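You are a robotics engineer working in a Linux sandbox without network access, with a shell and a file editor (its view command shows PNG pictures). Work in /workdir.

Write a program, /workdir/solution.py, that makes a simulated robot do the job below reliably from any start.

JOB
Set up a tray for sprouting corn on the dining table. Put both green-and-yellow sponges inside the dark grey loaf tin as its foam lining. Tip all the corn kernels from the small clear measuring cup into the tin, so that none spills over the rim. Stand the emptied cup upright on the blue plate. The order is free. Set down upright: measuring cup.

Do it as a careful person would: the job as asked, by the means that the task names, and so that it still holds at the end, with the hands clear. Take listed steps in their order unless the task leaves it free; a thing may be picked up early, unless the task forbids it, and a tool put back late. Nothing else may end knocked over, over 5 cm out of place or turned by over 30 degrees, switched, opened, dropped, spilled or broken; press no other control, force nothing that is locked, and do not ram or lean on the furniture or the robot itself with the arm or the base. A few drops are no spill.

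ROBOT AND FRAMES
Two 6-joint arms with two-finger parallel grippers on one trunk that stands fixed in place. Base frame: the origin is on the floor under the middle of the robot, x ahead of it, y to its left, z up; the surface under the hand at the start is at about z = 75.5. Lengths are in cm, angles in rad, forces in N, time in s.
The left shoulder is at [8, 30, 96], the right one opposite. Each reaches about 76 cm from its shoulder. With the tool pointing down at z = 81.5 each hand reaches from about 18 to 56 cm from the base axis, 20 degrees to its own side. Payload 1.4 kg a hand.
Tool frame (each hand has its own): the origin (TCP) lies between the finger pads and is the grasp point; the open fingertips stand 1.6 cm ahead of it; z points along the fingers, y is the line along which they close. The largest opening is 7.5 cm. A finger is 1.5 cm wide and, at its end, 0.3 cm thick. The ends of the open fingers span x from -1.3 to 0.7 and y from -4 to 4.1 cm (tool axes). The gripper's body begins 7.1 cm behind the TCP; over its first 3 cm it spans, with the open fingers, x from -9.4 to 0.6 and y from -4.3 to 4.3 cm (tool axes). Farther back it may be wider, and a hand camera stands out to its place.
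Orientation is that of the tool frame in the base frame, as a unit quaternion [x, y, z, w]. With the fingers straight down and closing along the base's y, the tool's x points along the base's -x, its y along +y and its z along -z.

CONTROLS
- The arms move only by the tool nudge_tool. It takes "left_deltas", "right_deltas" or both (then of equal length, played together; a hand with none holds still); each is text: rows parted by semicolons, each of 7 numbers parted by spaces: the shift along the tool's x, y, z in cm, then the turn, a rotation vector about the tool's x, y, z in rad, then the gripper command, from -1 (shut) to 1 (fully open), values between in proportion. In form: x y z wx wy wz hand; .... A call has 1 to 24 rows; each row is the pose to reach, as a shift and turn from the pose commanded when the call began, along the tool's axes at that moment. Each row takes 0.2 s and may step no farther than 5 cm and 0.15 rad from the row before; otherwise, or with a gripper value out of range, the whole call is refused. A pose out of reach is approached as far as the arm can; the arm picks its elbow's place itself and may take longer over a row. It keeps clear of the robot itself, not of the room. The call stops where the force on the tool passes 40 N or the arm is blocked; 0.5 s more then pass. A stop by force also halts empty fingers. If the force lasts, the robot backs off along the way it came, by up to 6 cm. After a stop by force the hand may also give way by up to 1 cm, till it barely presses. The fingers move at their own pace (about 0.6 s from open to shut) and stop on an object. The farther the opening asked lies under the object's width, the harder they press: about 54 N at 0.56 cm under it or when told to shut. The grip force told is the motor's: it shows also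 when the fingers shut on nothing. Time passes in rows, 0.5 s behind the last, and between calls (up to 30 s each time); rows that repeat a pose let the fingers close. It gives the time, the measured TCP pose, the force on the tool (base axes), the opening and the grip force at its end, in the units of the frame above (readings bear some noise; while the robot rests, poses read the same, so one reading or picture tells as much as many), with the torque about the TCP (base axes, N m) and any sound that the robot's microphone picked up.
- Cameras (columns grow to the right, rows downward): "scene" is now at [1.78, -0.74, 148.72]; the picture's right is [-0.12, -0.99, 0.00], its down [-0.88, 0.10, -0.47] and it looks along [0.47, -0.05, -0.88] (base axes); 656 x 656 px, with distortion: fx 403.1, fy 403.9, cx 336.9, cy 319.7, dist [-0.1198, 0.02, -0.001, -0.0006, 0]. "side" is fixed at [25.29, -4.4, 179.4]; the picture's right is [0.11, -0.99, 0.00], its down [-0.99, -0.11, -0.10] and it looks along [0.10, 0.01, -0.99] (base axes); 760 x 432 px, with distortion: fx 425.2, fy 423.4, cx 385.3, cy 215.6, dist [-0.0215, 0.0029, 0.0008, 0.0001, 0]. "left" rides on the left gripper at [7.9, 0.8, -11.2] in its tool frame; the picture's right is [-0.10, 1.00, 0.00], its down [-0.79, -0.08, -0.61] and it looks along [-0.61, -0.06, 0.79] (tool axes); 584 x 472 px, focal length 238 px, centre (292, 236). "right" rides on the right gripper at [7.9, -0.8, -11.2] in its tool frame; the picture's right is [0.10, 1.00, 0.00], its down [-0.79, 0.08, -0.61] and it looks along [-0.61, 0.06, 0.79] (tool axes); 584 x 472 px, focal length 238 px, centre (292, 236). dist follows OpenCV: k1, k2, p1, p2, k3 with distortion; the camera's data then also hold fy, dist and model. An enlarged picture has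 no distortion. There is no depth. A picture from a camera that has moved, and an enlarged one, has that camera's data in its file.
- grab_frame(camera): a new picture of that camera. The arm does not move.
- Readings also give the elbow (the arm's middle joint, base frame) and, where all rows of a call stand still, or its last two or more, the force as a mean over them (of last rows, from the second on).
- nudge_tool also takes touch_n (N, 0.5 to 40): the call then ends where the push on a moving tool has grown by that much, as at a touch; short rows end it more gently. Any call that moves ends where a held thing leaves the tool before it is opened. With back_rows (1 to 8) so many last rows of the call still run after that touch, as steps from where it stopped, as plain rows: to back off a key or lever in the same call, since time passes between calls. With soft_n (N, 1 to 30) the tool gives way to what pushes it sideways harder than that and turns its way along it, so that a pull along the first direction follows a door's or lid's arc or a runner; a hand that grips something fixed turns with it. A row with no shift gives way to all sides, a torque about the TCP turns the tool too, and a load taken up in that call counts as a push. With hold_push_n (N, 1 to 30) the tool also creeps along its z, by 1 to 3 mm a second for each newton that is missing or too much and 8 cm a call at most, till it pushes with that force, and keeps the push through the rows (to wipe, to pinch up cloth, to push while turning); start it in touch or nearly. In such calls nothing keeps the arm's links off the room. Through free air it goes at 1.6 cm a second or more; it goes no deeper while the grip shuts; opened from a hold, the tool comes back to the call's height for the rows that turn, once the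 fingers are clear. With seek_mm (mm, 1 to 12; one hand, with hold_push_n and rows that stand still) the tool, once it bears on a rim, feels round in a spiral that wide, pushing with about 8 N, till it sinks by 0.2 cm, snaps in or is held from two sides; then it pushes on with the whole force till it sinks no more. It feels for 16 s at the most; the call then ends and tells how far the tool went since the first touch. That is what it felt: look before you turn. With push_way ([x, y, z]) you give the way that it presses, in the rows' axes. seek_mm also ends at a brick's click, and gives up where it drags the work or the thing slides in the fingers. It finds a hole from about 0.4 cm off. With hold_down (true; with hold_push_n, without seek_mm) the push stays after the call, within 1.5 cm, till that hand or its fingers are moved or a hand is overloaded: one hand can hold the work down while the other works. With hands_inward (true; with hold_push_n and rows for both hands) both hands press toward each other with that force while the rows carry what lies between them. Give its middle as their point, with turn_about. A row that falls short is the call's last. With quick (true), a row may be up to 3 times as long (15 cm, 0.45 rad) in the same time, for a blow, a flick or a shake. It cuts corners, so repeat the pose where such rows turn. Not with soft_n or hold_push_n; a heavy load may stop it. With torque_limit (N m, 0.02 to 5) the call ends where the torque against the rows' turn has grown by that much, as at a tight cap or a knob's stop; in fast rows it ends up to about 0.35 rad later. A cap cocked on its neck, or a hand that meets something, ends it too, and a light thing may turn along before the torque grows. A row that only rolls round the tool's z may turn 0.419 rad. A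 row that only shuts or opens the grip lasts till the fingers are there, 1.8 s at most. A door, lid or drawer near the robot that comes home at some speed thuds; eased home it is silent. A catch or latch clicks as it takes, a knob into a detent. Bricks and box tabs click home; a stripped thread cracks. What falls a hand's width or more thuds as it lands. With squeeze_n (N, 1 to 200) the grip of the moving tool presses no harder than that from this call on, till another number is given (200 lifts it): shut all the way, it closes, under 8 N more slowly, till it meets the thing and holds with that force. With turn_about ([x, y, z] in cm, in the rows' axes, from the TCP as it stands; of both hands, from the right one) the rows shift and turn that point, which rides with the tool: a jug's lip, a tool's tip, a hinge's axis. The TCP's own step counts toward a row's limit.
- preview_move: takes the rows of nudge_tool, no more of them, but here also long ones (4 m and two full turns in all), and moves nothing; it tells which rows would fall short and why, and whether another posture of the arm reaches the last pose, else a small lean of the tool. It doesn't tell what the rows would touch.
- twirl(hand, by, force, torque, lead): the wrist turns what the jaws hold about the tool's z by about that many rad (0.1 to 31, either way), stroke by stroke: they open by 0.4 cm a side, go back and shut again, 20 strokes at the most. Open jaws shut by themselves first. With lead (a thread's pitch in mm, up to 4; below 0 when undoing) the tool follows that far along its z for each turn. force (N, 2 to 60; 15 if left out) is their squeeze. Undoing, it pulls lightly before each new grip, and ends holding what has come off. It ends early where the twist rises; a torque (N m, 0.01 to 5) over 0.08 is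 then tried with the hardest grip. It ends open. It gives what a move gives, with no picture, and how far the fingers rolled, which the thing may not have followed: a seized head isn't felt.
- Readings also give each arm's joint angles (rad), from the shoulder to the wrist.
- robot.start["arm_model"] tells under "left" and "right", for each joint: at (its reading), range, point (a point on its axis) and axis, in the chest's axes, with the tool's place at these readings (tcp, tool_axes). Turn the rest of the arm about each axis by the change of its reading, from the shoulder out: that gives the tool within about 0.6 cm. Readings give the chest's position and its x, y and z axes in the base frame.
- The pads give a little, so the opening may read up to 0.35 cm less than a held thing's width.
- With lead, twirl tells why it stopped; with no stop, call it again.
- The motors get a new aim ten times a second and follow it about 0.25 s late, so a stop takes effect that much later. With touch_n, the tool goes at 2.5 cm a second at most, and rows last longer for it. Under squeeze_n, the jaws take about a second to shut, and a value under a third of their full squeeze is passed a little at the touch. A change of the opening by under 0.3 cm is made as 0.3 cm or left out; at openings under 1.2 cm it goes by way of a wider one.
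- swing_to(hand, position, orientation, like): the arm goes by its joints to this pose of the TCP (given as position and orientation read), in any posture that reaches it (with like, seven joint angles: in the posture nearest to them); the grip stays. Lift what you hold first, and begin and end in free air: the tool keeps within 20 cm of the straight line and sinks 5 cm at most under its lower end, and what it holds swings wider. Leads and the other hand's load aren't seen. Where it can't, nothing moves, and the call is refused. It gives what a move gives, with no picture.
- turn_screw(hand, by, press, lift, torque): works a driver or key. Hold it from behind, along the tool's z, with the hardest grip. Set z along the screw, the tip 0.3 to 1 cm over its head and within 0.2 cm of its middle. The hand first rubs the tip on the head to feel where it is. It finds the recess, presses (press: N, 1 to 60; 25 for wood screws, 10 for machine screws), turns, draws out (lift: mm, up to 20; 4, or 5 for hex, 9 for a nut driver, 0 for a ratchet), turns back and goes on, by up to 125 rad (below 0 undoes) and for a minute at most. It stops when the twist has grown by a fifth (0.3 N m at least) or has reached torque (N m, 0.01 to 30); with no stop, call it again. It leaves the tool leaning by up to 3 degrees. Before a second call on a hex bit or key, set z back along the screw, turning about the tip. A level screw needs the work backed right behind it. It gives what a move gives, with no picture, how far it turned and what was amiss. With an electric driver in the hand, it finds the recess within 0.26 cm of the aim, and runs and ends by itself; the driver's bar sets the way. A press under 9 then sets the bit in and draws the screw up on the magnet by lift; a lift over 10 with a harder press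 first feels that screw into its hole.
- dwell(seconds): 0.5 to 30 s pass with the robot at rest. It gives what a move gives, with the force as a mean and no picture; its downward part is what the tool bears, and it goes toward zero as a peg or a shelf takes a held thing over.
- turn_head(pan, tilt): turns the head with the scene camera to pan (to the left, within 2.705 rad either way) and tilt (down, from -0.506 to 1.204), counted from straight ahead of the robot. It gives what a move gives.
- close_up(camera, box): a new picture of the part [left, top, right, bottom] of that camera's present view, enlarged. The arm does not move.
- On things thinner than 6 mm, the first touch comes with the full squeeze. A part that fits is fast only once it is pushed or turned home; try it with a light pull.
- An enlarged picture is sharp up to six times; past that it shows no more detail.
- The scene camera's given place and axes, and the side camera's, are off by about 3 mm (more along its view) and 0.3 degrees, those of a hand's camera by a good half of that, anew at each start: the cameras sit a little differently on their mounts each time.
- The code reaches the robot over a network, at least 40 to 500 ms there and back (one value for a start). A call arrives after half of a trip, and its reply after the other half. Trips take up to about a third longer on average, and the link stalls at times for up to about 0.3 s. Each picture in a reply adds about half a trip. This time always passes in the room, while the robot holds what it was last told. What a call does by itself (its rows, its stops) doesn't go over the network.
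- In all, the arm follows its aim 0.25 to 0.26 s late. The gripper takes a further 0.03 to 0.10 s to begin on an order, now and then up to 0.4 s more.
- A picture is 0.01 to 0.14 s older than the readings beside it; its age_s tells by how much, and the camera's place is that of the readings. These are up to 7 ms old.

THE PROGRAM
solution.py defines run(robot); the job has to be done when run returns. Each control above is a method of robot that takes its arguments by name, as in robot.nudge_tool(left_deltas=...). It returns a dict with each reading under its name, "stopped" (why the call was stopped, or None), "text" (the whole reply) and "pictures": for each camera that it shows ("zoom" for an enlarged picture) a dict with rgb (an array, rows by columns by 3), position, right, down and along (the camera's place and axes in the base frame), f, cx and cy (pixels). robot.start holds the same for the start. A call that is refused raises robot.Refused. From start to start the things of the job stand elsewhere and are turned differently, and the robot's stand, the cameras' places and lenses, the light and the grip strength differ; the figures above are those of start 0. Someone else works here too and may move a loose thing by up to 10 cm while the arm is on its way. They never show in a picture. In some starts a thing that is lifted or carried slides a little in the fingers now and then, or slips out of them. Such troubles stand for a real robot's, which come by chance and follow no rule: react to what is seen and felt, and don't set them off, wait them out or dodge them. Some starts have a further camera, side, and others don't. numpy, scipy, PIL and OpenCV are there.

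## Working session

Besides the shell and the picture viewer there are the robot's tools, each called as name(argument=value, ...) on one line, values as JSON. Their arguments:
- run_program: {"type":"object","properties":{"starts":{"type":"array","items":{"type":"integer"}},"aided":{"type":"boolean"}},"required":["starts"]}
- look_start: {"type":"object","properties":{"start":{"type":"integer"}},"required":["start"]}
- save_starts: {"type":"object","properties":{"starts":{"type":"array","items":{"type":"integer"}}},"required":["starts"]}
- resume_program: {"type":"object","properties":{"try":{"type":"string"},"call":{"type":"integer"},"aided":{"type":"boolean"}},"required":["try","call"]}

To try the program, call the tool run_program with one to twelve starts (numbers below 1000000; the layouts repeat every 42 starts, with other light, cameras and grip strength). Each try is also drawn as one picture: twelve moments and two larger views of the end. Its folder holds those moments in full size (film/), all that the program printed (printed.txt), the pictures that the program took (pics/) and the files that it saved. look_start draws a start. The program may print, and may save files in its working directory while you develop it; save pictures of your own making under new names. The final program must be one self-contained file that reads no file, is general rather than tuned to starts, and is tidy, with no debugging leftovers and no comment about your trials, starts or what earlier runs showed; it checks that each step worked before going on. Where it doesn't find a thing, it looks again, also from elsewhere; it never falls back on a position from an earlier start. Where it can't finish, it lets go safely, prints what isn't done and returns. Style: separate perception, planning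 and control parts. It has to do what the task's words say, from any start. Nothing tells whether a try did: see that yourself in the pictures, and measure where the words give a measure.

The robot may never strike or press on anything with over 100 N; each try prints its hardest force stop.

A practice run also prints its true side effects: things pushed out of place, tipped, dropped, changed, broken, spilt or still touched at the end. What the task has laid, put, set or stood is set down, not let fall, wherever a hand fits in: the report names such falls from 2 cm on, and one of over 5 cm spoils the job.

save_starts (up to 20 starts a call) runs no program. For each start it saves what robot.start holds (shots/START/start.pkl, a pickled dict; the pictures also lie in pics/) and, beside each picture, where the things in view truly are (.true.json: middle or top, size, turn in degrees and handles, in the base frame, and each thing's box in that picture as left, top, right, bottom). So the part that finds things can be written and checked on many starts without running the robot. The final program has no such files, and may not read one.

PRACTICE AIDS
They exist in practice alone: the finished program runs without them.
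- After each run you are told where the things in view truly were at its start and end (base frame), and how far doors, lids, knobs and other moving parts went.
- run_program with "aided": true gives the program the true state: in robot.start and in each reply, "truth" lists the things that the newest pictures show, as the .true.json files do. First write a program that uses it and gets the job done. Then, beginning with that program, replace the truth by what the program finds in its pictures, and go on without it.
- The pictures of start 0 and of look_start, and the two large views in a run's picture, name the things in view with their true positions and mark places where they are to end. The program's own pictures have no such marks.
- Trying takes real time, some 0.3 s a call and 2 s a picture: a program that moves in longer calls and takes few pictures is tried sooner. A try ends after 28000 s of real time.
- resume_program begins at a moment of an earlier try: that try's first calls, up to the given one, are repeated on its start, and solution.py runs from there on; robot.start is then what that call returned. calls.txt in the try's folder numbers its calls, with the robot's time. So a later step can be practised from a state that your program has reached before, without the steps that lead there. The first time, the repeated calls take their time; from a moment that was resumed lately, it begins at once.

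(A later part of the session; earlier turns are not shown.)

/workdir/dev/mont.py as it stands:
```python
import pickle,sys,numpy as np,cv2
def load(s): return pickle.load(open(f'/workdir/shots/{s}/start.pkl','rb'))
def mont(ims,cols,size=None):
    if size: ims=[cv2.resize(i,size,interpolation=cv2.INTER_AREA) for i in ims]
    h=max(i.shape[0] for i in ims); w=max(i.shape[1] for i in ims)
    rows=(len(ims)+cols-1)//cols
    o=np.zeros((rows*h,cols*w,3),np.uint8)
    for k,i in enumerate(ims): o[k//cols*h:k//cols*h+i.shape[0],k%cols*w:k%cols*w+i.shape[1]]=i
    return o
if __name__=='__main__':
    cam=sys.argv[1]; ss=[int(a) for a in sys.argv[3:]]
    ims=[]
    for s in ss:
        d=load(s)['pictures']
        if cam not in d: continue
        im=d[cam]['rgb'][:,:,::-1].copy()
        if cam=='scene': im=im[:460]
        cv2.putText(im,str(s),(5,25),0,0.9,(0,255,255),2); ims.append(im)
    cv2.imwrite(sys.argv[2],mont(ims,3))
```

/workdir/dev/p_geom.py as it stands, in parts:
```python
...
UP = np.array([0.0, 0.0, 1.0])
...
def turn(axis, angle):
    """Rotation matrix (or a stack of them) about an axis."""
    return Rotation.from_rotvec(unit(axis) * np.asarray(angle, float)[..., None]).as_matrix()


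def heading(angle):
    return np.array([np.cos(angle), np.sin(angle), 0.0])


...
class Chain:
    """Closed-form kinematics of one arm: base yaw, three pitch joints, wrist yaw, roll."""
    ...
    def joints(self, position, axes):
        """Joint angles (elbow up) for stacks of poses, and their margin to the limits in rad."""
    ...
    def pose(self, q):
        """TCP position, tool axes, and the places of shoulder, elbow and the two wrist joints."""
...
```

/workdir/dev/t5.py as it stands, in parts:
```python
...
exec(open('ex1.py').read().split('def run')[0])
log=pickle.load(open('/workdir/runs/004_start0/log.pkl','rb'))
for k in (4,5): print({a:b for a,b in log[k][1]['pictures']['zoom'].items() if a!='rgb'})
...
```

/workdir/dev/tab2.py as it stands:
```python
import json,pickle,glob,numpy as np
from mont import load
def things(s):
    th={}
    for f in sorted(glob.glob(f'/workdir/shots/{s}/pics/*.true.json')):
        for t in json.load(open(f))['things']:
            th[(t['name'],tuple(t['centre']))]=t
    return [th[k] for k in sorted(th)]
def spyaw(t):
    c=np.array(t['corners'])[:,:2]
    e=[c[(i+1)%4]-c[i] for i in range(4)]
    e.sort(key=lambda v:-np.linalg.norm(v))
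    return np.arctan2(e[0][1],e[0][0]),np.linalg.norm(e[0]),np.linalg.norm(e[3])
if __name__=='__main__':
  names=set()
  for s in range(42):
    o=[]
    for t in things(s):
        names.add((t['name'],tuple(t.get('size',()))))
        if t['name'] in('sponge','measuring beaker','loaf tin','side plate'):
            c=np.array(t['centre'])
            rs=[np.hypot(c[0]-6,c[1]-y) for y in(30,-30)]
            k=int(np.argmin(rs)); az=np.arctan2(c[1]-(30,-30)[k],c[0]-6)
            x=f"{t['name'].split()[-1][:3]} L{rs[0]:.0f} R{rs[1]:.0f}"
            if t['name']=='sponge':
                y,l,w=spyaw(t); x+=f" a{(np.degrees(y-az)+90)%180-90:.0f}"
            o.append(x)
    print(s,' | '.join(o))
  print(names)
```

View /tmp/a.png

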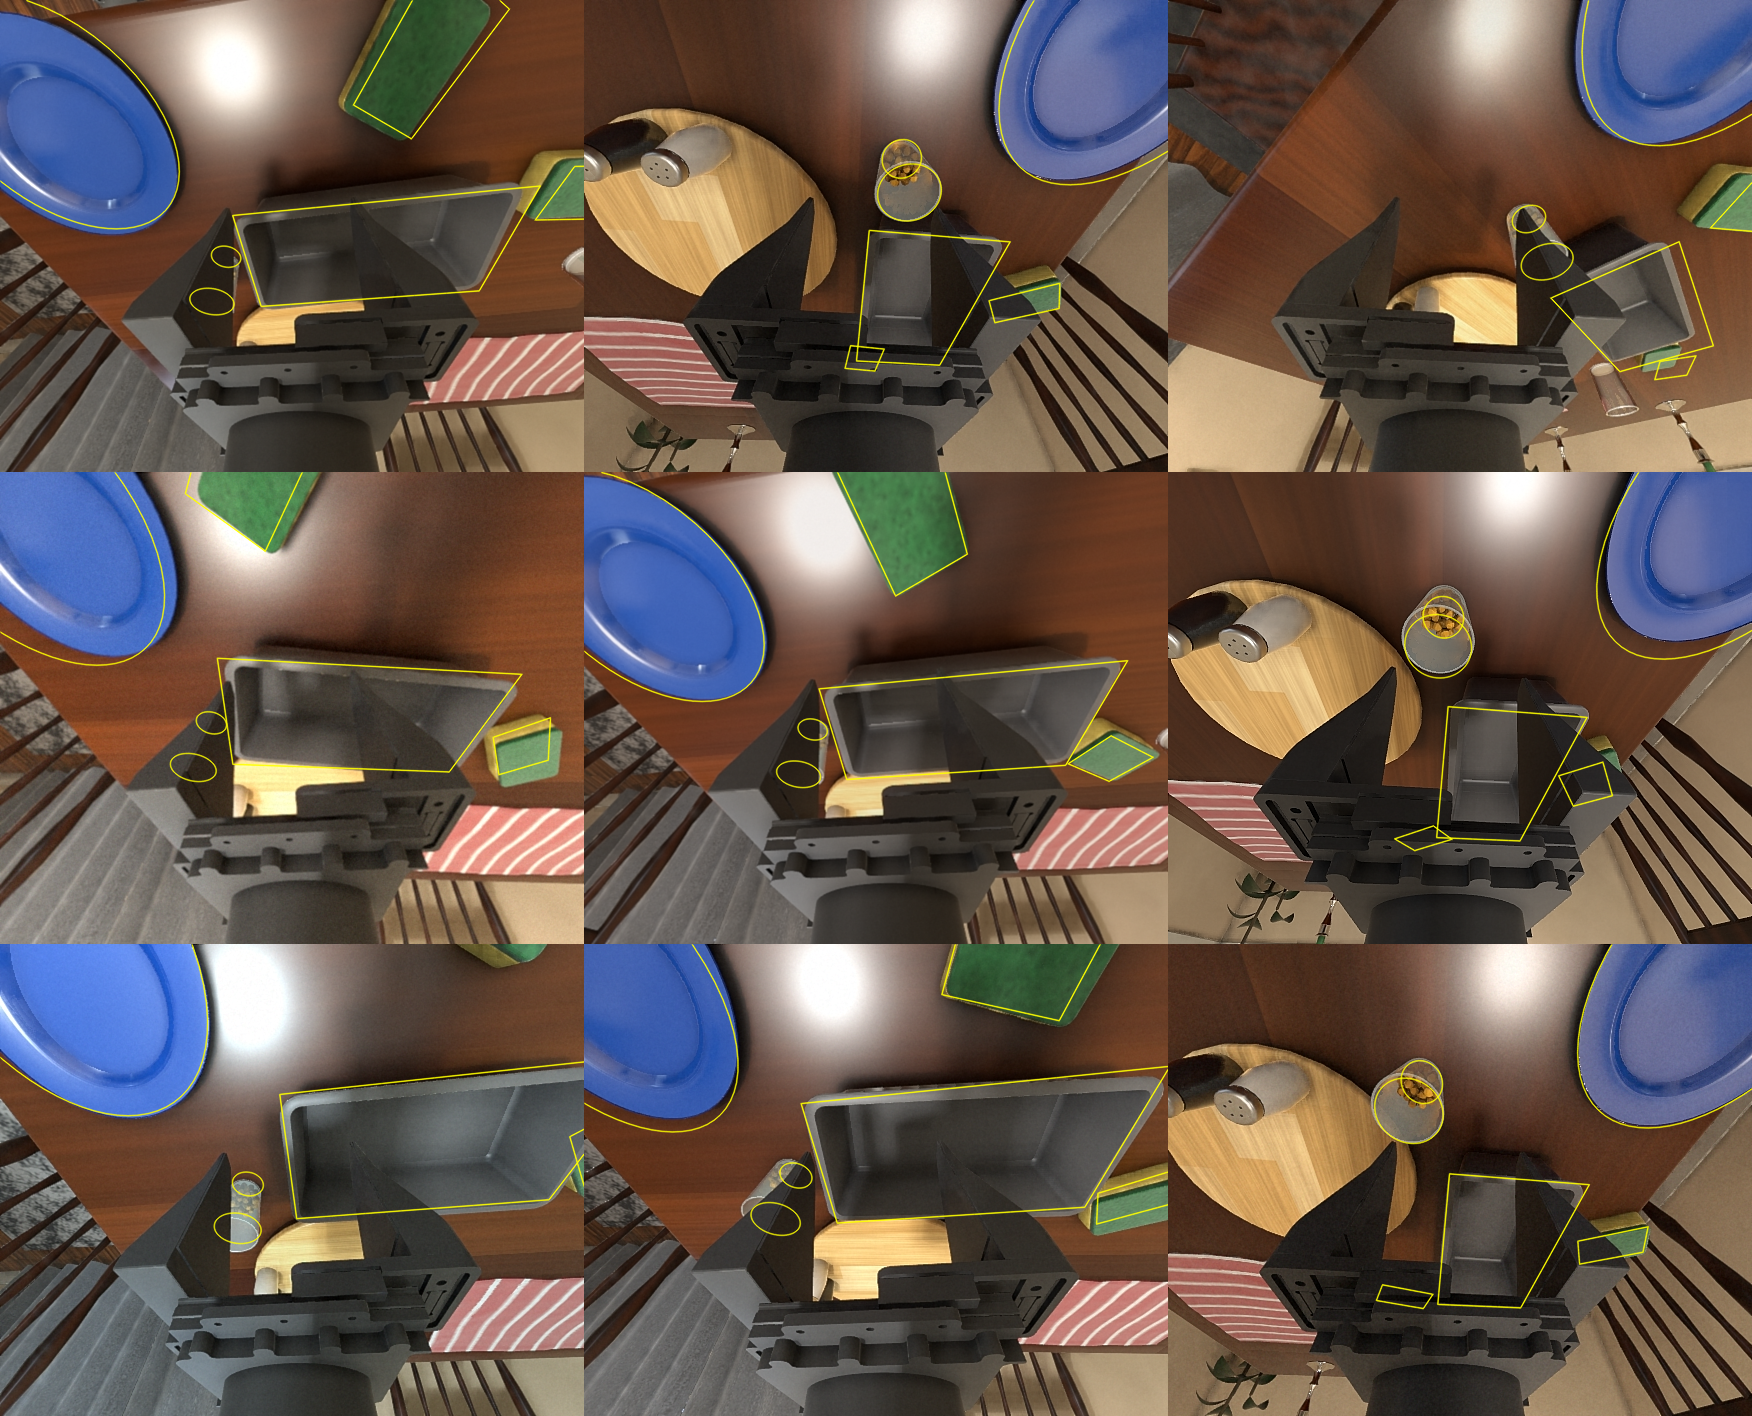

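```bash
cd /workdir/dev; cat > exlib.py <<'E'

import pickle, time, cv2
np.set_printoptions(precision=2,suppress=True,linewidth=200)
DOWN=np.diag([-1.,1,-1])
def project(cam,P):
    d=np.asarray(P,float)-cam['position']
    z=d@cam['along']; x=d@cam['right']/z; y=d@cam['down']/z
    if 'dist' in cam:
        k1,k2,p1,p2,k3=cam['dist']; r=x*x+y*y; s=1+r*(k1+r*(k2+r*k3))
        x,y=x*s+2*p1*x*y+p2*(r+2*x*x),y*s+p1*(r+2*y*y)+2*p2*x*y
    return np.stack([cam['cx']+cam['f']*x,cam['cy']+cam.get('fy',cam['f'])*y],-1)
LOG=[]
def spyaw(t):
    c=np.array(t['corners'])[:,:2]
    e=[c[(i+1)%4]-c[i] for i in range(4)]
    e.sort(key=lambda v:-np.linalg.norm(v))
    return np.arctan2(e[0][1],e[0][0])
def truth(r,name):
    t=r['truth']; t=t if isinstance(t,list) else t['things']
    return [x for x in t if x['name']==name]
class XArm:
    def __init__(s,robot,side):
        s.robot,s.side=robot,side; s.chain=Chain(side,robot.start['arm_model'][side],np.array([0,0,96.]))
        s.read(robot.start); s.p,s.R=s.mp.copy(),s.mR.copy(); s.grip=1.0
    def read(s,r):
        s.r=r; s.mp=np.array(r[s.side+'_position']); s.mR=Rotation.from_quat(r[s.side+'_orientation']).as_matrix()
        s.F=np.array(r[s.side+'_ft_force']); s.w=r[s.side+'_gripper_width']; s.gf=r[s.side+'_gripper_force']; s.q=np.array(r[s.side+'_joint angles'])
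    def report(s,tag):
        print(tag,s.side,'t',s.r['time'],'cmd',s.p,'err',s.mp-s.p,'rot',np.degrees(Rotation.from_matrix(s.mR@s.R.T).as_rotvec()),'F',s.F,'w',s.w,s.gf,'stop',s.r['stopped'])
    def swing(s,p,R):
        q,m=s.chain.joints(p,R); print('swing q',q,m)
        s.read(s.robot.swing_to(hand=s.side,position=[float(x) for x in p],orientation=[float(x) for x in Rotation.from_matrix(R).as_quat()],like=[float(x) for x in q]))
        s.p,s.R=np.array(p,float),R; s.report('swing')
    def rows(s,poses):
        return '; '.join(' '.join('%.4f'%v for v in [*(s.R.T@(p-s.p)),*Rotation.from_matrix(s.R.T@R).as_rotvec(),s.grip]) for p,R in poses)
    def follow(s,poses,tag='',**kw):
        for i in range(0,len(poses),24):
            part=poses[i:i+24]
            s.read(s.robot.nudge_tool(**{s.side+'_deltas':s.rows(part)},**kw)); s.p,s.R=part[-1]
            if s.r['stopped']: print(s.r['text']); break
        s.report(tag)
    def line(s,p,R=None,step=2.5,rstep=0.12,hold=0,tag='line',**kw):
        R=s.R if R is None else R; p=np.array(p,float)
        v=Rotation.from_matrix(R@s.R.T).as_rotvec()
        n=int(max(1,np.ceil(np.linalg.norm(p-s.p)/step),np.ceil(np.linalg.norm(v)/rstep)))
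        poses=[(s.p+(p-s.p)*k/n,Rotation.from_rotvec(v*k/n).as_matrix()@s.R) for k in range(1,n+1)]
        print('  min room',min(s.chain.joints(*x)[1] for x in poses))
        s.follow(poses+poses[-1:]*hold,tag,**kw)
    def jaw(s,g,**kw):
        s.grip=g; s.line(s.p,hold=3,tag='jaw',**kw)
    def park(s):
        p,R,_=s.chain.pose([-1.1,-0.2,0,1.5,1.0,np.pi/2,0]); s.swing(p,R)
def snap(robot,cam):
    r=robot.grab_frame(camera=cam); LOG.append(r); return r
def zoom(robot,cam,P,half,name='scene'):
    u=project(cam,P); b=[int(u[0]-half),int(u[1]-half),int(u[0]+half),int(u[1]+half)]
    r=robot.close_up(camera=name,box=b); LOG.append(r); return r
def orient(az,tilt,roll):
    return turn(UP,az)@turn([0,1.,0],np.pi-tilt)@turn(UP,roll)
E
cat > ex2.py <<'E'
def run(robot):
    L,Rt=XArm(robot,'left'),XArm(robot,'right')
    cam=robot.start['pictures']['scene']
    sp=max(truth(robot.start,'sponge'),key=lambda t:t['centre'][0]); c=np.array(sp['centre']); print(sp)
    L.line(L.p+[0,0,10]); Rt.line(Rt.p+[0,0,10]); Rt.park()
    L.jaw(-1)
    az=np.arctan2(c[1]-30,c[0]-6); y=spyaw(sp); ax=heading(y)
    if ax@heading(az)>0: ax=-ax
    tip=c+ax*2.5; tip[2]=78.6
    R=orient(az-0.06,np.radians(58),np.radians(-100))
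    TIP=np.array([-0.3,0,1.6])
    P=tip-R@TIP
    L.swing(P+[0,0,8]-heading(az)*3,R)
    print(robot.preview_move(left_deltas='0 0 20 0 0 0 -1')['text'])
    L.line(P+[0,0,2]); snap(robot,'left'); zoom(robot,cam,c,60)
    for dz in (1,0,-1,-2,-3):
        L.line(P+[0,0,dz],hold=2)
    r=zoom(robot,cam,c,60); print(truth(r,'sponge'))
    L.line(P+[0,0,-3]-heading(az)*6,step=0.7,hold=2)
    r=zoom(robot,cam,c,60); print(truth(r,'sponge'))
    L.line(P+[0,0,-3]-heading(az)*13,step=0.7,hold=2)
    r=zoom(robot,cam,c,60); print(truth(r,'sponge'))
    L.line(L.p+[0,0,12]); 
    r=zoom(robot,cam,c,60); print(truth(r,'sponge'))
    pickle.dump(LOG,open('log.pkl','wb'))
E
cat p_geom.py exlib.py ex2.py > ../solution.py
```

```text
(no output)
```

run_program(starts=[0], aided=true)

```text
start 0: the program ran to its end; ended at 31 s after 21 calls; force stops 0; side effects: none; picture: runs/005_start0/film.png
truly, at the start (base frame, cm): sponge middle [41.9, 4.7, 77.1]; loaf tin middle [57.3, -4.9, 79.0], turned -135.0 degrees; sponge middle [73.5, 9.7, 77.1]; measuring beaker middle [49.4, -22.0, 79.3], turned 39.0 degrees; side plate middle [29.1, -14.3, 76.6], turned 34.0 degrees; salt shaker middle [59.3, -32.0, 81.5], turned -135.0 degrees; pepper shaker middle [62.9, -35.6, 81.5], turned -135.0 degrees; serving turntable middle [68.6, -26.2, 77.7], turned to -0.0 degrees (shut 0.0, open 360.0)
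truly, at the end (base frame, cm): sponge middle [41.9, 4.7, 77.1]; loaf tin middle [57.3, -4.9, 79.0], turned -135.0 degrees; sponge middle [69.9, 11.5, 78.8]; measuring beaker middle [49.4, -22.0, 79.3], turned 39.0 degrees; side plate middle [29.1, -14.3, 76.6], turned 34.0 degrees; juice glass middle [88.4, 10.6, 80.0], turned -135.0 degrees; serving turntable middle [68.6, -26.2, 77.7], turned to -0.0 degrees (shut 0.0, open 360.0); salt shaker middle [59.3, -32.0, 81.5], turned -135.0 degrees
truly, parts that move: serving turntable turns from 0 (shut) to 360 (open) degrees: -0 at the start, -0 to -0 on the way, -0 at the end
room 0.37114121962805924
line left t 13.6 cmd [70.84  7.75 80.49] err [-0.12  0.16  0.37] rot [0.44 0.25 0.17] F [-9.9  2.9  3.8] w 0.0 39.0 stop None
  min room 0.37114121962805924
line left t 15.1 cmd [70.84  7.75 79.49] err [0.03 0.21 0.53] rot [0.38 0.08 0.25] F [-5.1  1.   2.4] w 0.0 38.1 stop None
  min room 0.37114121962805924
line left t 16.6 cmd [70.84  7.75 78.49] err [0.29 0.09 1.4 ] rot [ 0.11 -1.17  0.21] F [-7.2  2.   3.3] w 0.0 38.5 stop None
  min room 0.37114121962805924
line left t 18.1 cmd [70.84  7.75 77.49] err [ 0.68 -0.04  2.19] rot [-0.39 -2.55  0.04] F [-7.1  1.8  4.9] w 0.0 38.7 stop None
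  min room 0.37114121962805924
line left t 19.6 cmd [70.84  7.75 76.49] err [ 1.07 -0.2   3.06] rot [-0.81 -3.87 -0.09] F [-7.   1.6  5.6] w 0.0 38.3 stop None
[{'name': 'sponge', 'centre': [41.9, 4.7, 77.1], 'corners': [[44.7, 0.1, 75.8], [45.2, 9.0, 75.8], [39.2, 9.4, 78.4], [38.7, 0.4, 78.4]], 'top_z': 78.7}, {'name': 'sponge', 'centre': [74.4, 9.3, 77.1], 'corners': [[74.8, 3.9, 78.3], [79.3, 11.7, 78.4], [74.1, 14.8, 75.9], [69.5, 7.0, 76.0]], 'top_z': 78.8}]
  min room 0.37145460392292295
line left t 23.3 cmd [65.09  9.48 76.49] err [ 0.35 -0.2   0.33] rot [-0.69 -1.16 -0.05] F [ 5.9 -2.5 -2.8] w 0.0 38.4 stop None
[{'name': 'sponge', 'centre': [41.9, 4.7, 77.1], 'corners': [[44.7, 0.1, 75.8], [45.2, 9.0, 75.8], [39.2, 9.4, 78.4], [38.7, 0.4, 78.4]], 'top_z': 78.7}, {'name': 'sponge', 'centre': [69.9, 11.5, 78.8], 'corners': [[70.0, 6.6, 76.8], [72.7, 15.5, 76.9], [69.7, 16.4, 80.7], [67.0, 7.5, 80.6]], 'top_z': 82.0}]
  min room 0.3746523712898442
line left t 27.4 cmd [58.39 11.5  76.49] err [ 0.4  -0.23  0.24] rot [-0.43 -1.14  0.18] F [ 2.5 -1.3 -2.8] w 0.0 38.0 stop None
[{'name': 'sponge', 'centre': [41.9, 4.7, 77.1], 'corners': [[44.7, 0.1, 75.8], [45.2, 9.0, 75.8], [39.2, 9.4, 78.4], [38.7, 0.4, 78.4]], 'top_z': 78.7}, {'name': 'sponge', 'centre': [69.9, 11.5, 78.8], 'corners': [[70.0, 6.6, 76.8], [72.7, 15.5, 76.9], [69.7, 16.4, 80.7], [67.0, 7.5, 80.6]], 'top_z': 82.0}]
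  min room 0.37908154048103104
line left t 30.0 cmd [58.39 11.5  88.49] err [-0.3  -0.1  -1.02] rot [ 0.25  0.99 -0.04] F [-3.   0.2 -2.9] w 0.0 38.5 stop None
[{'name': 'sponge', 'centre': [41.9, 4.7, 77.1], 'corners': [[44.7, 0.1, 75.8], [45.2, 9.0, 75.8], [39.2, 9.4, 78.4], [38.7, 0.4, 78.4]], 'top_z': 78.7}, {'name': 'sponge', 'centre': [69.9, 11.5, 78.8], 'corners': [[70.0, 6.6, 76.8], [72.7, 15.5, 76.9], [69.7, 16.4, 80.7], [67.0, 7.5, 80.6]], 'top_z': 82.0}]
```

```bash
cd /workdir/dev; head -c 2600 ../runs/005_start0/printed.txt; cat > pm.py <<'E'
import sys,glob
from mont import *
run=sys.argv[1]; cols=int(sys.argv[2]); size=int(sys.argv[3])
fs=[f for f in sorted(glob.glob(f'/workdir/runs/{run}*/pics/*.png')) if not f.split('/')[-1].startswith('000')]
if len(sys.argv)>4: fs=[f for f in fs if any(k in f.split('/')[-1] for k in sys.argv[4:])]
ims=[]
for f in fs:
    im=cv2.imread(f); s=size/im.shape[1]; im=cv2.resize(im,None,fx=s,fy=s,interpolation=cv2.INTER_AREA)
    cv2.putText(im,f.split('/')[-1][:-4],(4,16),0,.55,(0,255,255),1); ims.append(im)
cv2.imwrite('/tmp/a.png',mont(ims,cols))
E
python3 pm.py 005 3 480
```

```text
{'name': 'sponge', 'centre': [73.5, 9.7, 77.1], 'corners': [[73.7, 4.3, 75.8], [78.4, 11.9, 75.8], [73.3, 15.1, 75.8], [68.6, 7.5, 77.2]], 'top_z': 78.7}
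  min room 0.10438721777648907
line left t 1.6 cmd [39.76 30.09 98.54] err [ 0.01  0.14 -0.82] rot [0.11 1.03 0.23] F [-5.5 -0.4 -3.7] w 7.5 0.0 stop None
  min room 0.10944035608890235
line right t 3.4 cmd [ 39.83 -30.31  98.45] err [-0.24 -0.1  -0.77] rot [-0.11  0.8  -0.12] F [-1.2  0.7 -2.9] w 7.5 0.1 stop None
swing q [-1.1  -0.2  -0.    1.5   1.    1.57 -0.  ] 0.53589
swing right t 5.2 cmd [ 21.31 -60.07 114.92] err [ 0.09 -0.11  0.07] rot [-0.14  0.46  0.13] F [ 0.9  0.8 -0.3] w 7.5 0.1 stop None
  min room 0.10438721777648907
jaw left t 7.3 cmd [39.76 30.09 98.54] err [ 0.07  0.16 -0.57] rot [-0.    0.69  0.23] F [-0.9 -0.7 -1.6] w 0.0 38.5 stop None
swing q [ 0.24  0.92 -0.    1.4  -0.19  1.48  1.69] 0.3726157204650722
swing left t 9.0 cmd [67.96  8.62 87.49] err [0.28 0.06 1.2 ] rot [ 0.04 -1.15  0.35] F [-4.   1.4  2.4] w 0.0 37.9 stop None
left hand would fall short: row 1 (row 1: the arm is stretched; short by 9.9 cm and 0.0 rad; no clear posture reaches the last pose from here)
  min room 0.37114121962805924
line left t 10.9 cmd [70.84  7.75 81.49] err [-0.2   0.2   0.59] rot [0.3  0.02 0.22] F [-9.1  2.6  2.9] w 0.0 38.5 stop None
  min room 0.37114121962805924
line left t 13.6 cmd [70.84  7.75 80.49] err [-0.12  0.16  0.37] rot [0.44 0.25 0.17] F [-9.9  2.9  3.8] w 0.0 39.0 stop None
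  min room 0.37114121962805924
line left t 15.1 cmd [70.84  7.75 79.49] err [0.03 0.21 0.53] rot [0.38 0.08 0.25] F [-5.1  1.   2.4] w 0.0 38.1 stop None
  min room 0.37114121962805924
line left t 16.6 cmd [70.84  7.75 78.49] err [0.29 0.09 1.4 ] rot [ 0.11 -1.17  0.21] F [-7.2  2.   3.3] w 0.0 38.5 stop None
  min room 0.37114121962805924
line left t 18.1 cmd [70.84  7.75 77.49] err [ 0.68 -0.04  2.19] rot [-0.39 -2.55  0.04] F [-7.1  1.8  4.9] w 0.0 38.7 stop None
  min room 0.37114121962805924
line left t 19.6 cmd [70.84  7.75 76.49] err [ 1.07 -0.2   3.06] rot [-0.81 -3.87 -0.09] F [-7.   1.6  5.6] w 0.0 38.3 stop None
[{'name': 'sponge', 'centre': [41.9, 4.7, 77.1], 'corners': [[44.7, 0.1, 75.8], [45.2, 9.0, 75.8], [39.2, 9.4, 78.4], [38.7, 0.4, 78.4]], 'top_z': 78.7}, {'name': 'sponge', 'centre': [74.4, 9.3, 77.1], 'corners': [[74.8, 3.9, 78.3], [79.3, 11.7, 78.4], [74.1, 14.8, 75.9], [69.5, 7.0, 76.0]], 'top_z': 78.8}]
  min room 0.37145460392292295
line left t 23.3 cmd [65.09  9.48 76.49] err [ 0.35 -0.2   0.33] rot [-0.69 -1.16 -0.05] F [ 5.9 -2.5 -2.8] w 0.0 38.4 stop None
[{'name': 'sponge', 'cent
```

View /tmp/a.png

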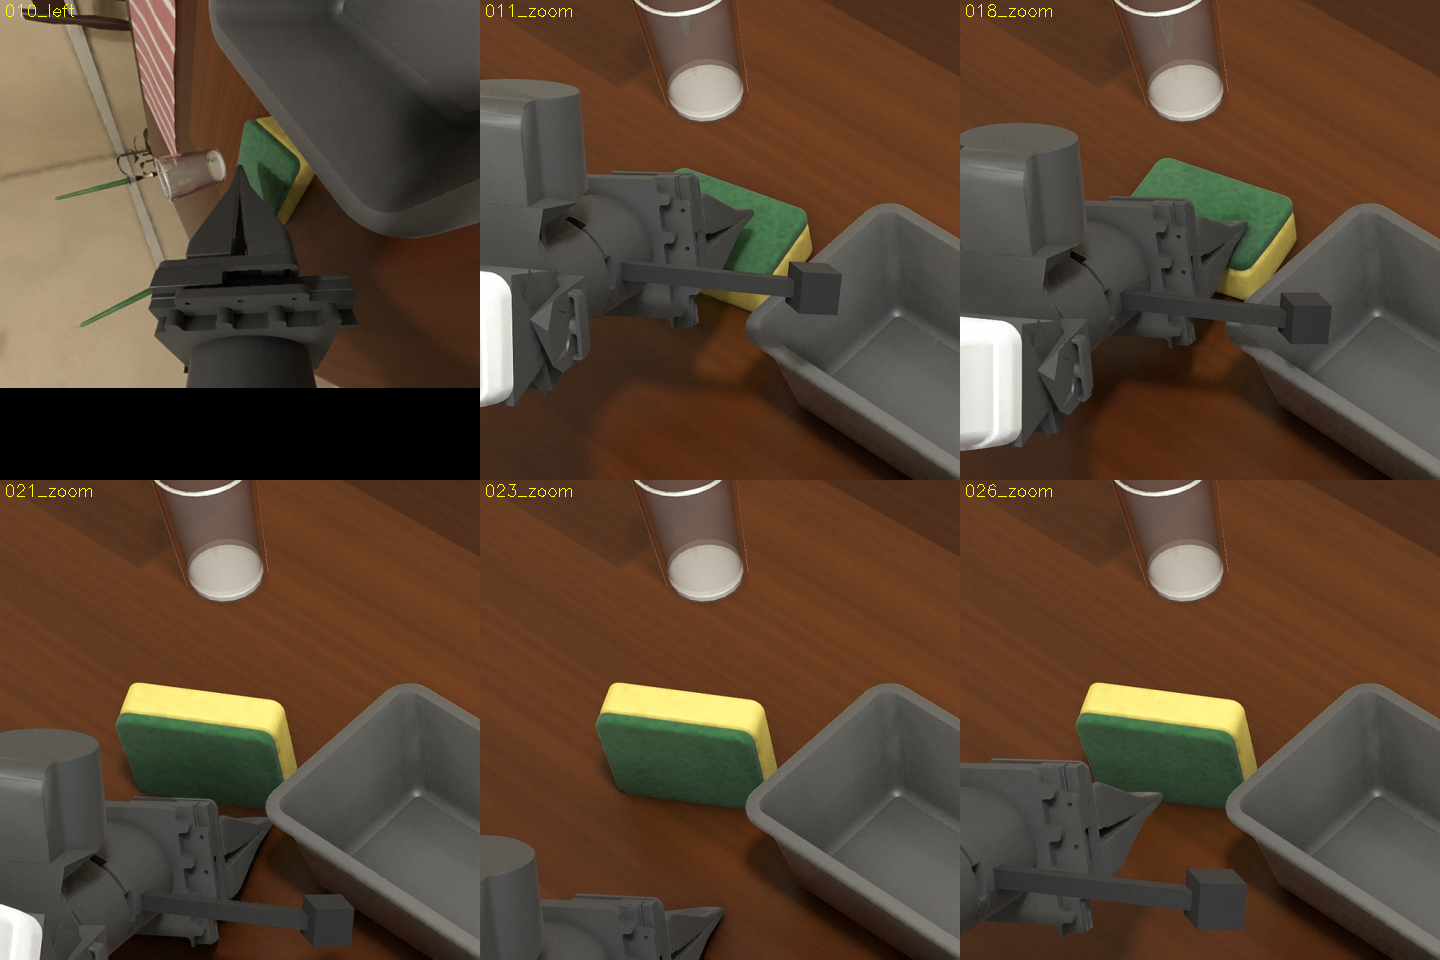

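```bash
cd /workdir/dev; cat > t7.py <<'E'
import pickle,cv2
from p_geom import *
from mont import *
from t6 import project,draw
log=pickle.load(open('/workdir/runs/004_start0/log.pkl','rb'))
z=log[4][1]['pictures']['zoom']; zc=log[5][1]['pictures']['zoom']
def rectify(cam,c,yaw,zz,hx,hy,S):
    a,b=np.meshgrid(np.arange(-hx*S,hx*S)/S,np.arange(-hy*S,hy*S)/S)
    P=np.array([c[0],c[1],zz])+a[...,None]*heading(yaw)-b[...,None]*heading(yaw+np.pi/2)
    u=project(cam,P).astype(np.float32)
    im=cv2.remap(cam['rgb'][:,:,::-1],u[...,0],u[...,1],cv2.INTER_CUBIC)
    im=(255*(im/255)**0.7).astype(np.uint8); g=im.copy()
    for k in range(-hx,hx):
        cv2.line(g,((k+hx)*S,0),((k+hx)*S,2*hy*S),(0,255,255) if k else (0,0,255),1); cv2.putText(im,str(k),((k+hx)*S+2,12),0,.4,(255,255,255))
    for k in range(-hy,hy):
        cv2.line(g,(0,(k+hy)*S),(2*hx*S,(k+hy)*S),(0,255,255) if k else (0,0,255),1); cv2.putText(im,str(k),(2,(k+hy)*S+12),0,.4,(255,255,255))
    return cv2.addWeighted(im,.75,g,.25,0)
o=[rectify(z,[57.3,-4.9],np.radians(45),82.5,14,8,30),rectify(z,[57.3,-4.9],np.radians(45),76.0,14,8,30),
   np.hstack([rectify(zc,[49.4,-22],0,83,4,4,52),rectify(zc,[49.4,-22],0,75.5,4,4,52)]),rectify(z,[41.9,4.7],np.radians(87),78.6,7,4,60)]
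cv2.imwrite('/tmp/a.png',mont(o,2))
E
python3 t7.py
```

```text
(no output)
```

View /tmp/a.png

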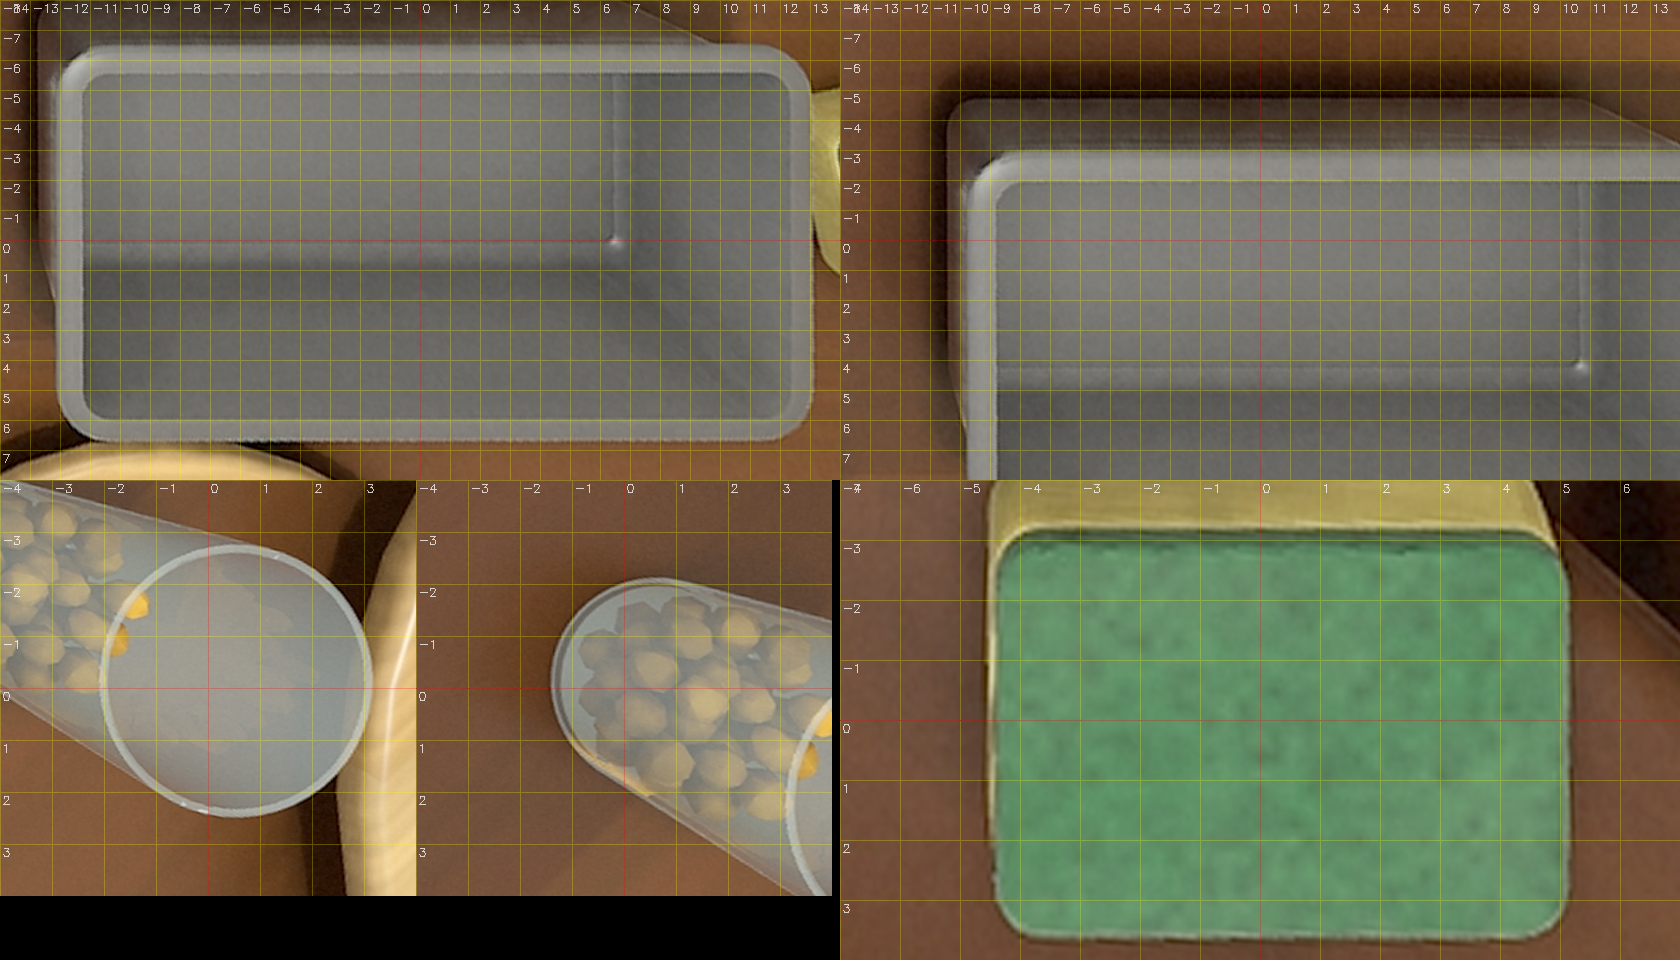

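```bash
cd /workdir/dev; cat > t8.py <<'E'
import pickle,cv2
from p_geom import *
from mont import *
np.set_printoptions(precision=2,suppress=True)
def ray(cam,u,v):
    x=np.array([[[u,v]]],float)
    K=np.array([[cam['f'],0,cam['cx']],[0,cam.get('fy',cam['f']),cam['cy']],[0,0,1]])
    x=cv2.undistortPoints(x,K,np.array(cam.get('dist',np.zeros(5))))[0,0]
    return cam['along']+x[0]*cam['right']+x[1]*cam['down']
d=load(2); cam=d['pictures']['left']; p=np.array(d['left_position']); R=Rotation.from_quat(d['left_orientation']).as_matrix()
o=R.T@(cam['position']-p); print(o)
for u,v in [(124,316),(138,293),(230,208),(354,197),(476,320),(462,293),(233,320),(362,310),(150,354),(173,390),(434,380)]:
    r=R.T@ray(cam,u,v); print((u,v),o+r*(0.6-o[0])/r[0])
log=pickle.load(open('/workdir/runs/004_start0/log.pkl','rb')); cam=log[3][1]['pictures']['scene']
for z in(88,89.3,90):
  print(z,[cam['position']+ray(cam,u,v)*(z-cam['position'][2])/ray(cam,u,v)[2] for u,v in[(53,453),(580,393),(32,622),(625,545)]])
z=log[4][1]['pictures']['zoom']
for u,v in[(414,200),(560,93),(560,330)]:
    P=z['position']+ray(z,u,v)*(78.3-z['position'][2])/ray(z,u,v)[2]; print(P,np.hypot(P[0]-68.6,P[1]+26.2))
# chair height from two views
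def tri(c1,a,c2,b):
    r1,r2=ray(c1,*a),ray(c2,*b); t=np.linalg.lstsq(np.stack([r1,-r2],1),c2['position']-c1['position'],rcond=None)[0]; return c1['position']+t[0]*r1,c2['position']+t[1]*r2
cv2.imwrite('/tmp/a.png',mont([load(s)['pictures'][c]['rgb'][:,:,::-1] for s in (7,5) for c in('scene','side')],2))
E
python3 t8.py
```

```text
[  7.95   0.73 -11.17]
(124, 316) [ 0.6  -6.47 -5.82]
(138, 293) [ 0.6  -6.5  -4.71]
(230, 208) [ 0.6  -3.91  1.75]
(354, 197) [0.6  3.8  1.79]
(476, 320) [ 0.6   5.93 -6.77]
(462, 293) [ 0.6   6.08 -5.7 ]
(233, 320) [ 0.6  -2.12 -6.26]
(362, 310) [ 0.6   2.46 -6.16]
(150, 354) [ 0.6  -4.67 -7.35]
(173, 390) [ 0.6  -3.45 -8.45]
(434, 380) [ 0.6   3.85 -8.45]
88 [array([15.61, 41.89, 88.  ]), array([ 15.77, -42.26,  88.  ]), array([-7.45, 41.77, 88.  ]), array([ -7.21, -41.21,  88.  ])]
89.3 [array([15.32, 40.97, 89.3 ]), array([ 15.47, -41.37,  89.3 ]), array([-7.25, 40.86, 89.3 ]), array([ -7.01, -40.35,  89.3 ])]
90 [array([15.16, 40.48, 90.  ]), array([ 15.31, -40.89,  90.  ]), array([-7.14, 40.37, 90.  ]), array([ -6.91, -39.88,  90.  ])]
[ 71.01 -13.15  78.3 ] 13.267212231103674
[ 82.   -27.48  78.3 ] 13.464744028972786
[ 56.42 -22.41  78.3 ] 12.752969807702243
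```

View /tmp/a.png

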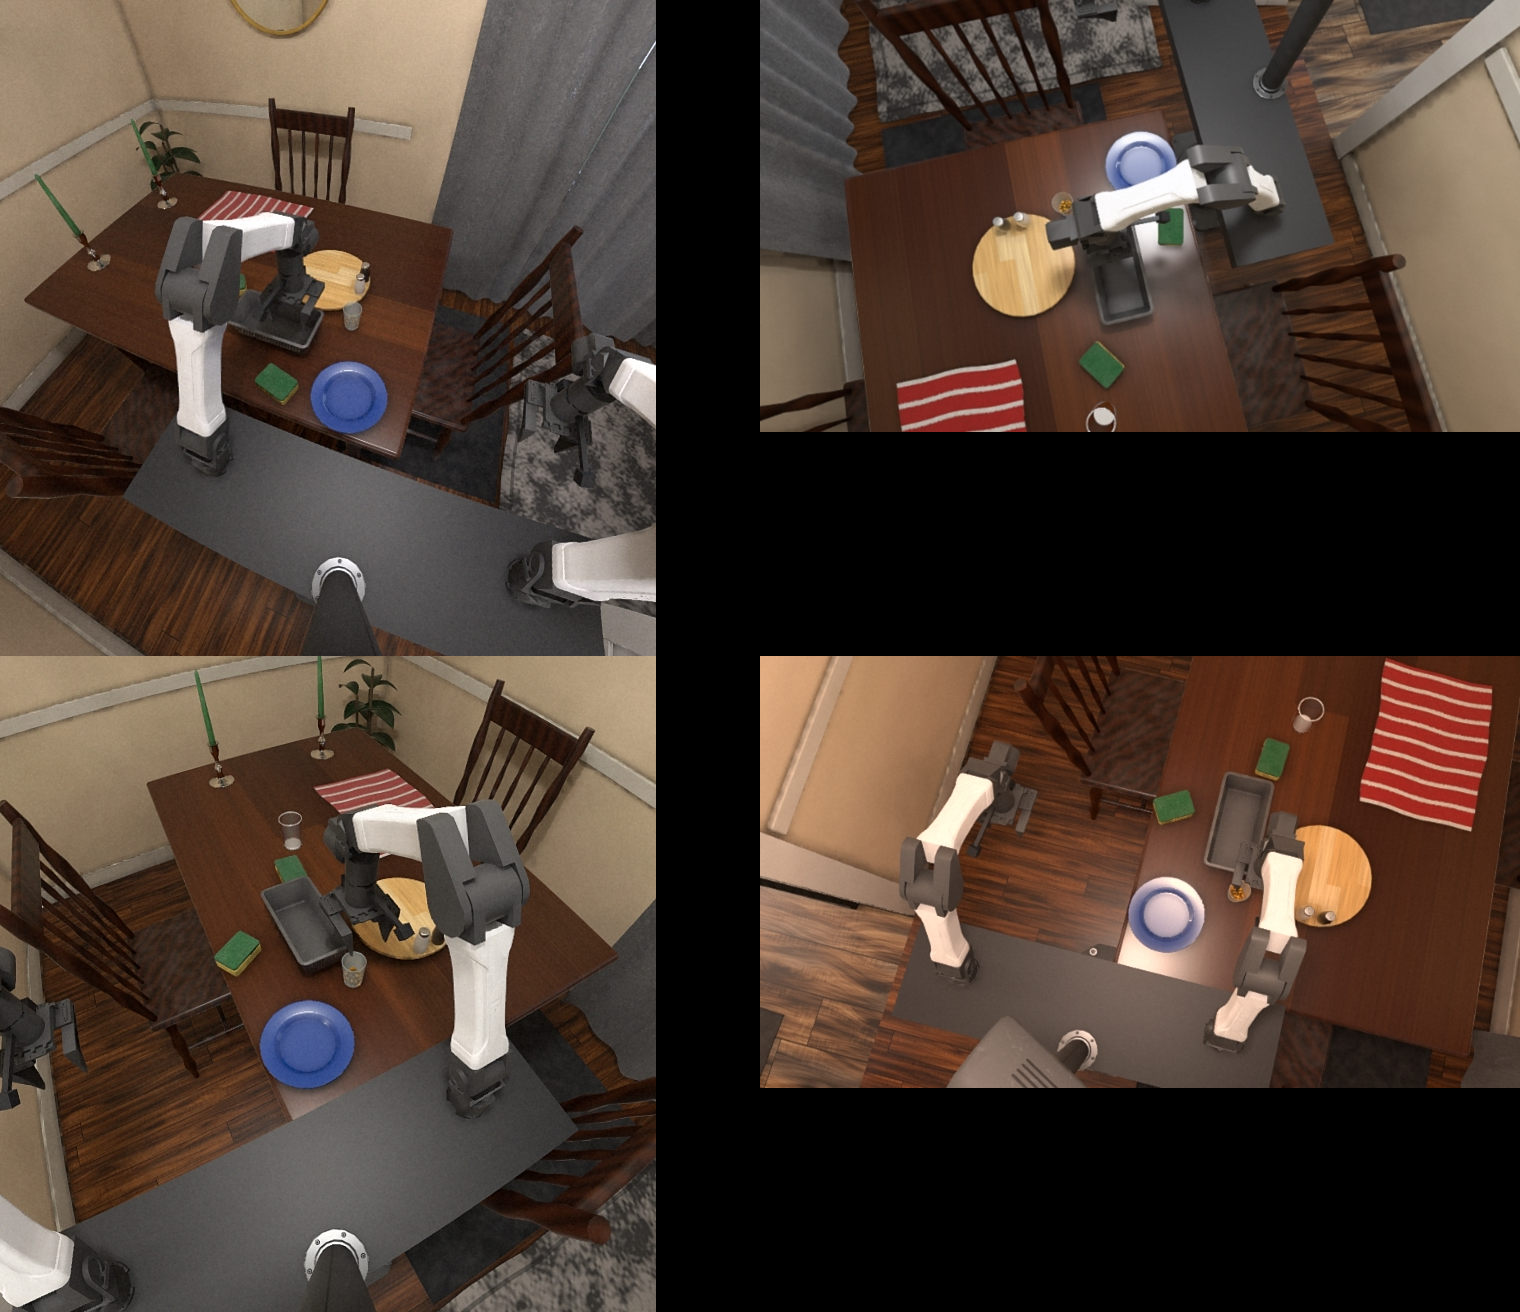

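```bash
cd /workdir/dev; cat > t9.py <<'E'
exec(open('t8.py').read().split('d=load(2)')[0])
def tri(c1,a,c2,b):
    r1,r2=ray(c1,*a),ray(c2,*b); t=np.linalg.lstsq(np.stack([r1,-r2],1),c2['position']-c1['position'],rcond=None)[0]; return c1['position']+t[0]*r1,c2['position']+t[1]*r2
def hit(c,u,v,z): r=ray(c,u,v); return c['position']+r*(z-c['position'][2])/r[2]
p=load(7)['pictures']; print(tri(p['scene'],(12,487),p['side'],(637,263)))
print('right chair',[hit(p['scene'],580,230,z) for z in(100,105,110)],[hit(p['scene'],583,345,z) for z in(100,105,110)])
print('table',[hit(p['scene'],*u,75.5) for u in[(26,299),(402,455),(452,229),(185,175)]])
p=load(5)['pictures']; print('wall',hit(p['scene'],60,570,10),hit(p['side'],150,200,10),hit(p['side'],205,10,10),hit(p['side'],100,232,90),hit(p['side'],20,190,90))
print(tri(p['scene'],(30,250),p['side'],(260,28)))
print('table',[hit(p['scene'],*u,75.5) for u in[(148,128),(296,464),(617,302),(358,72)]])
p=load(0)['pictures']; print('table',[hit(p['scene'],*u,75.5) for u in[(40,150),(597,177),(245,23),(440,415)]])
print('chairs',[hit(p['side'],*u,105) for u in[(14,62),(150,190),(678,388),(735,265)]])
E
python3 t9.py
```

```text
(array([-12.03,  50.68, 101.75]), array([-11.76,  50.6 , 101.6 ]))
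right chair [array([ 90.85, -37.63, 100.  ]), array([ 81.96, -33.59, 105.  ]), array([ 73.06, -29.55, 110.  ])] [array([ 48.59, -33.2 , 100.  ]), array([ 43.94, -29.6 , 105.  ]), array([ 39.29, -26.01, 110.  ])]
table [array([ 23.43, 128.88,  75.5 ]), array([23.21, -5.48, 75.5 ]), array([111.33,  -4.42,  75.5 ]), array([110.59, 123.39,  75.5 ])]
wall [37.5  80.88 10.  ] [36.78 85.58 10.  ] [116.21  89.11  10.  ] [18.59 57.73 90.  ] [23.4  79.37 90.  ]
(array([73.07, 26.6 , 98.65]), array([ 71.58,  32.77, 100.19]))
table [array([150.95,  -3.74,  75.5 ]), array([19.3 , -4.04, 75.5 ]), array([ 15.54, -90.78,  75.5 ]), array([151.3 , -92.97,  75.5 ])]
table [array([107.04,  75.89,  75.5 ]), array([ 76.15, -81.55,  75.5 ]), array([171.01,  14.81,  75.5 ]), array([ 18.33, -21.89,  75.5 ])]
chairs [array([ 53.86,  68.59, 105.  ]), array([ 32.81,  38.7 , 105.  ]), array([  9.29, -56.54, 105.  ]), array([ 31.42, -65.69, 105.  ])]
```

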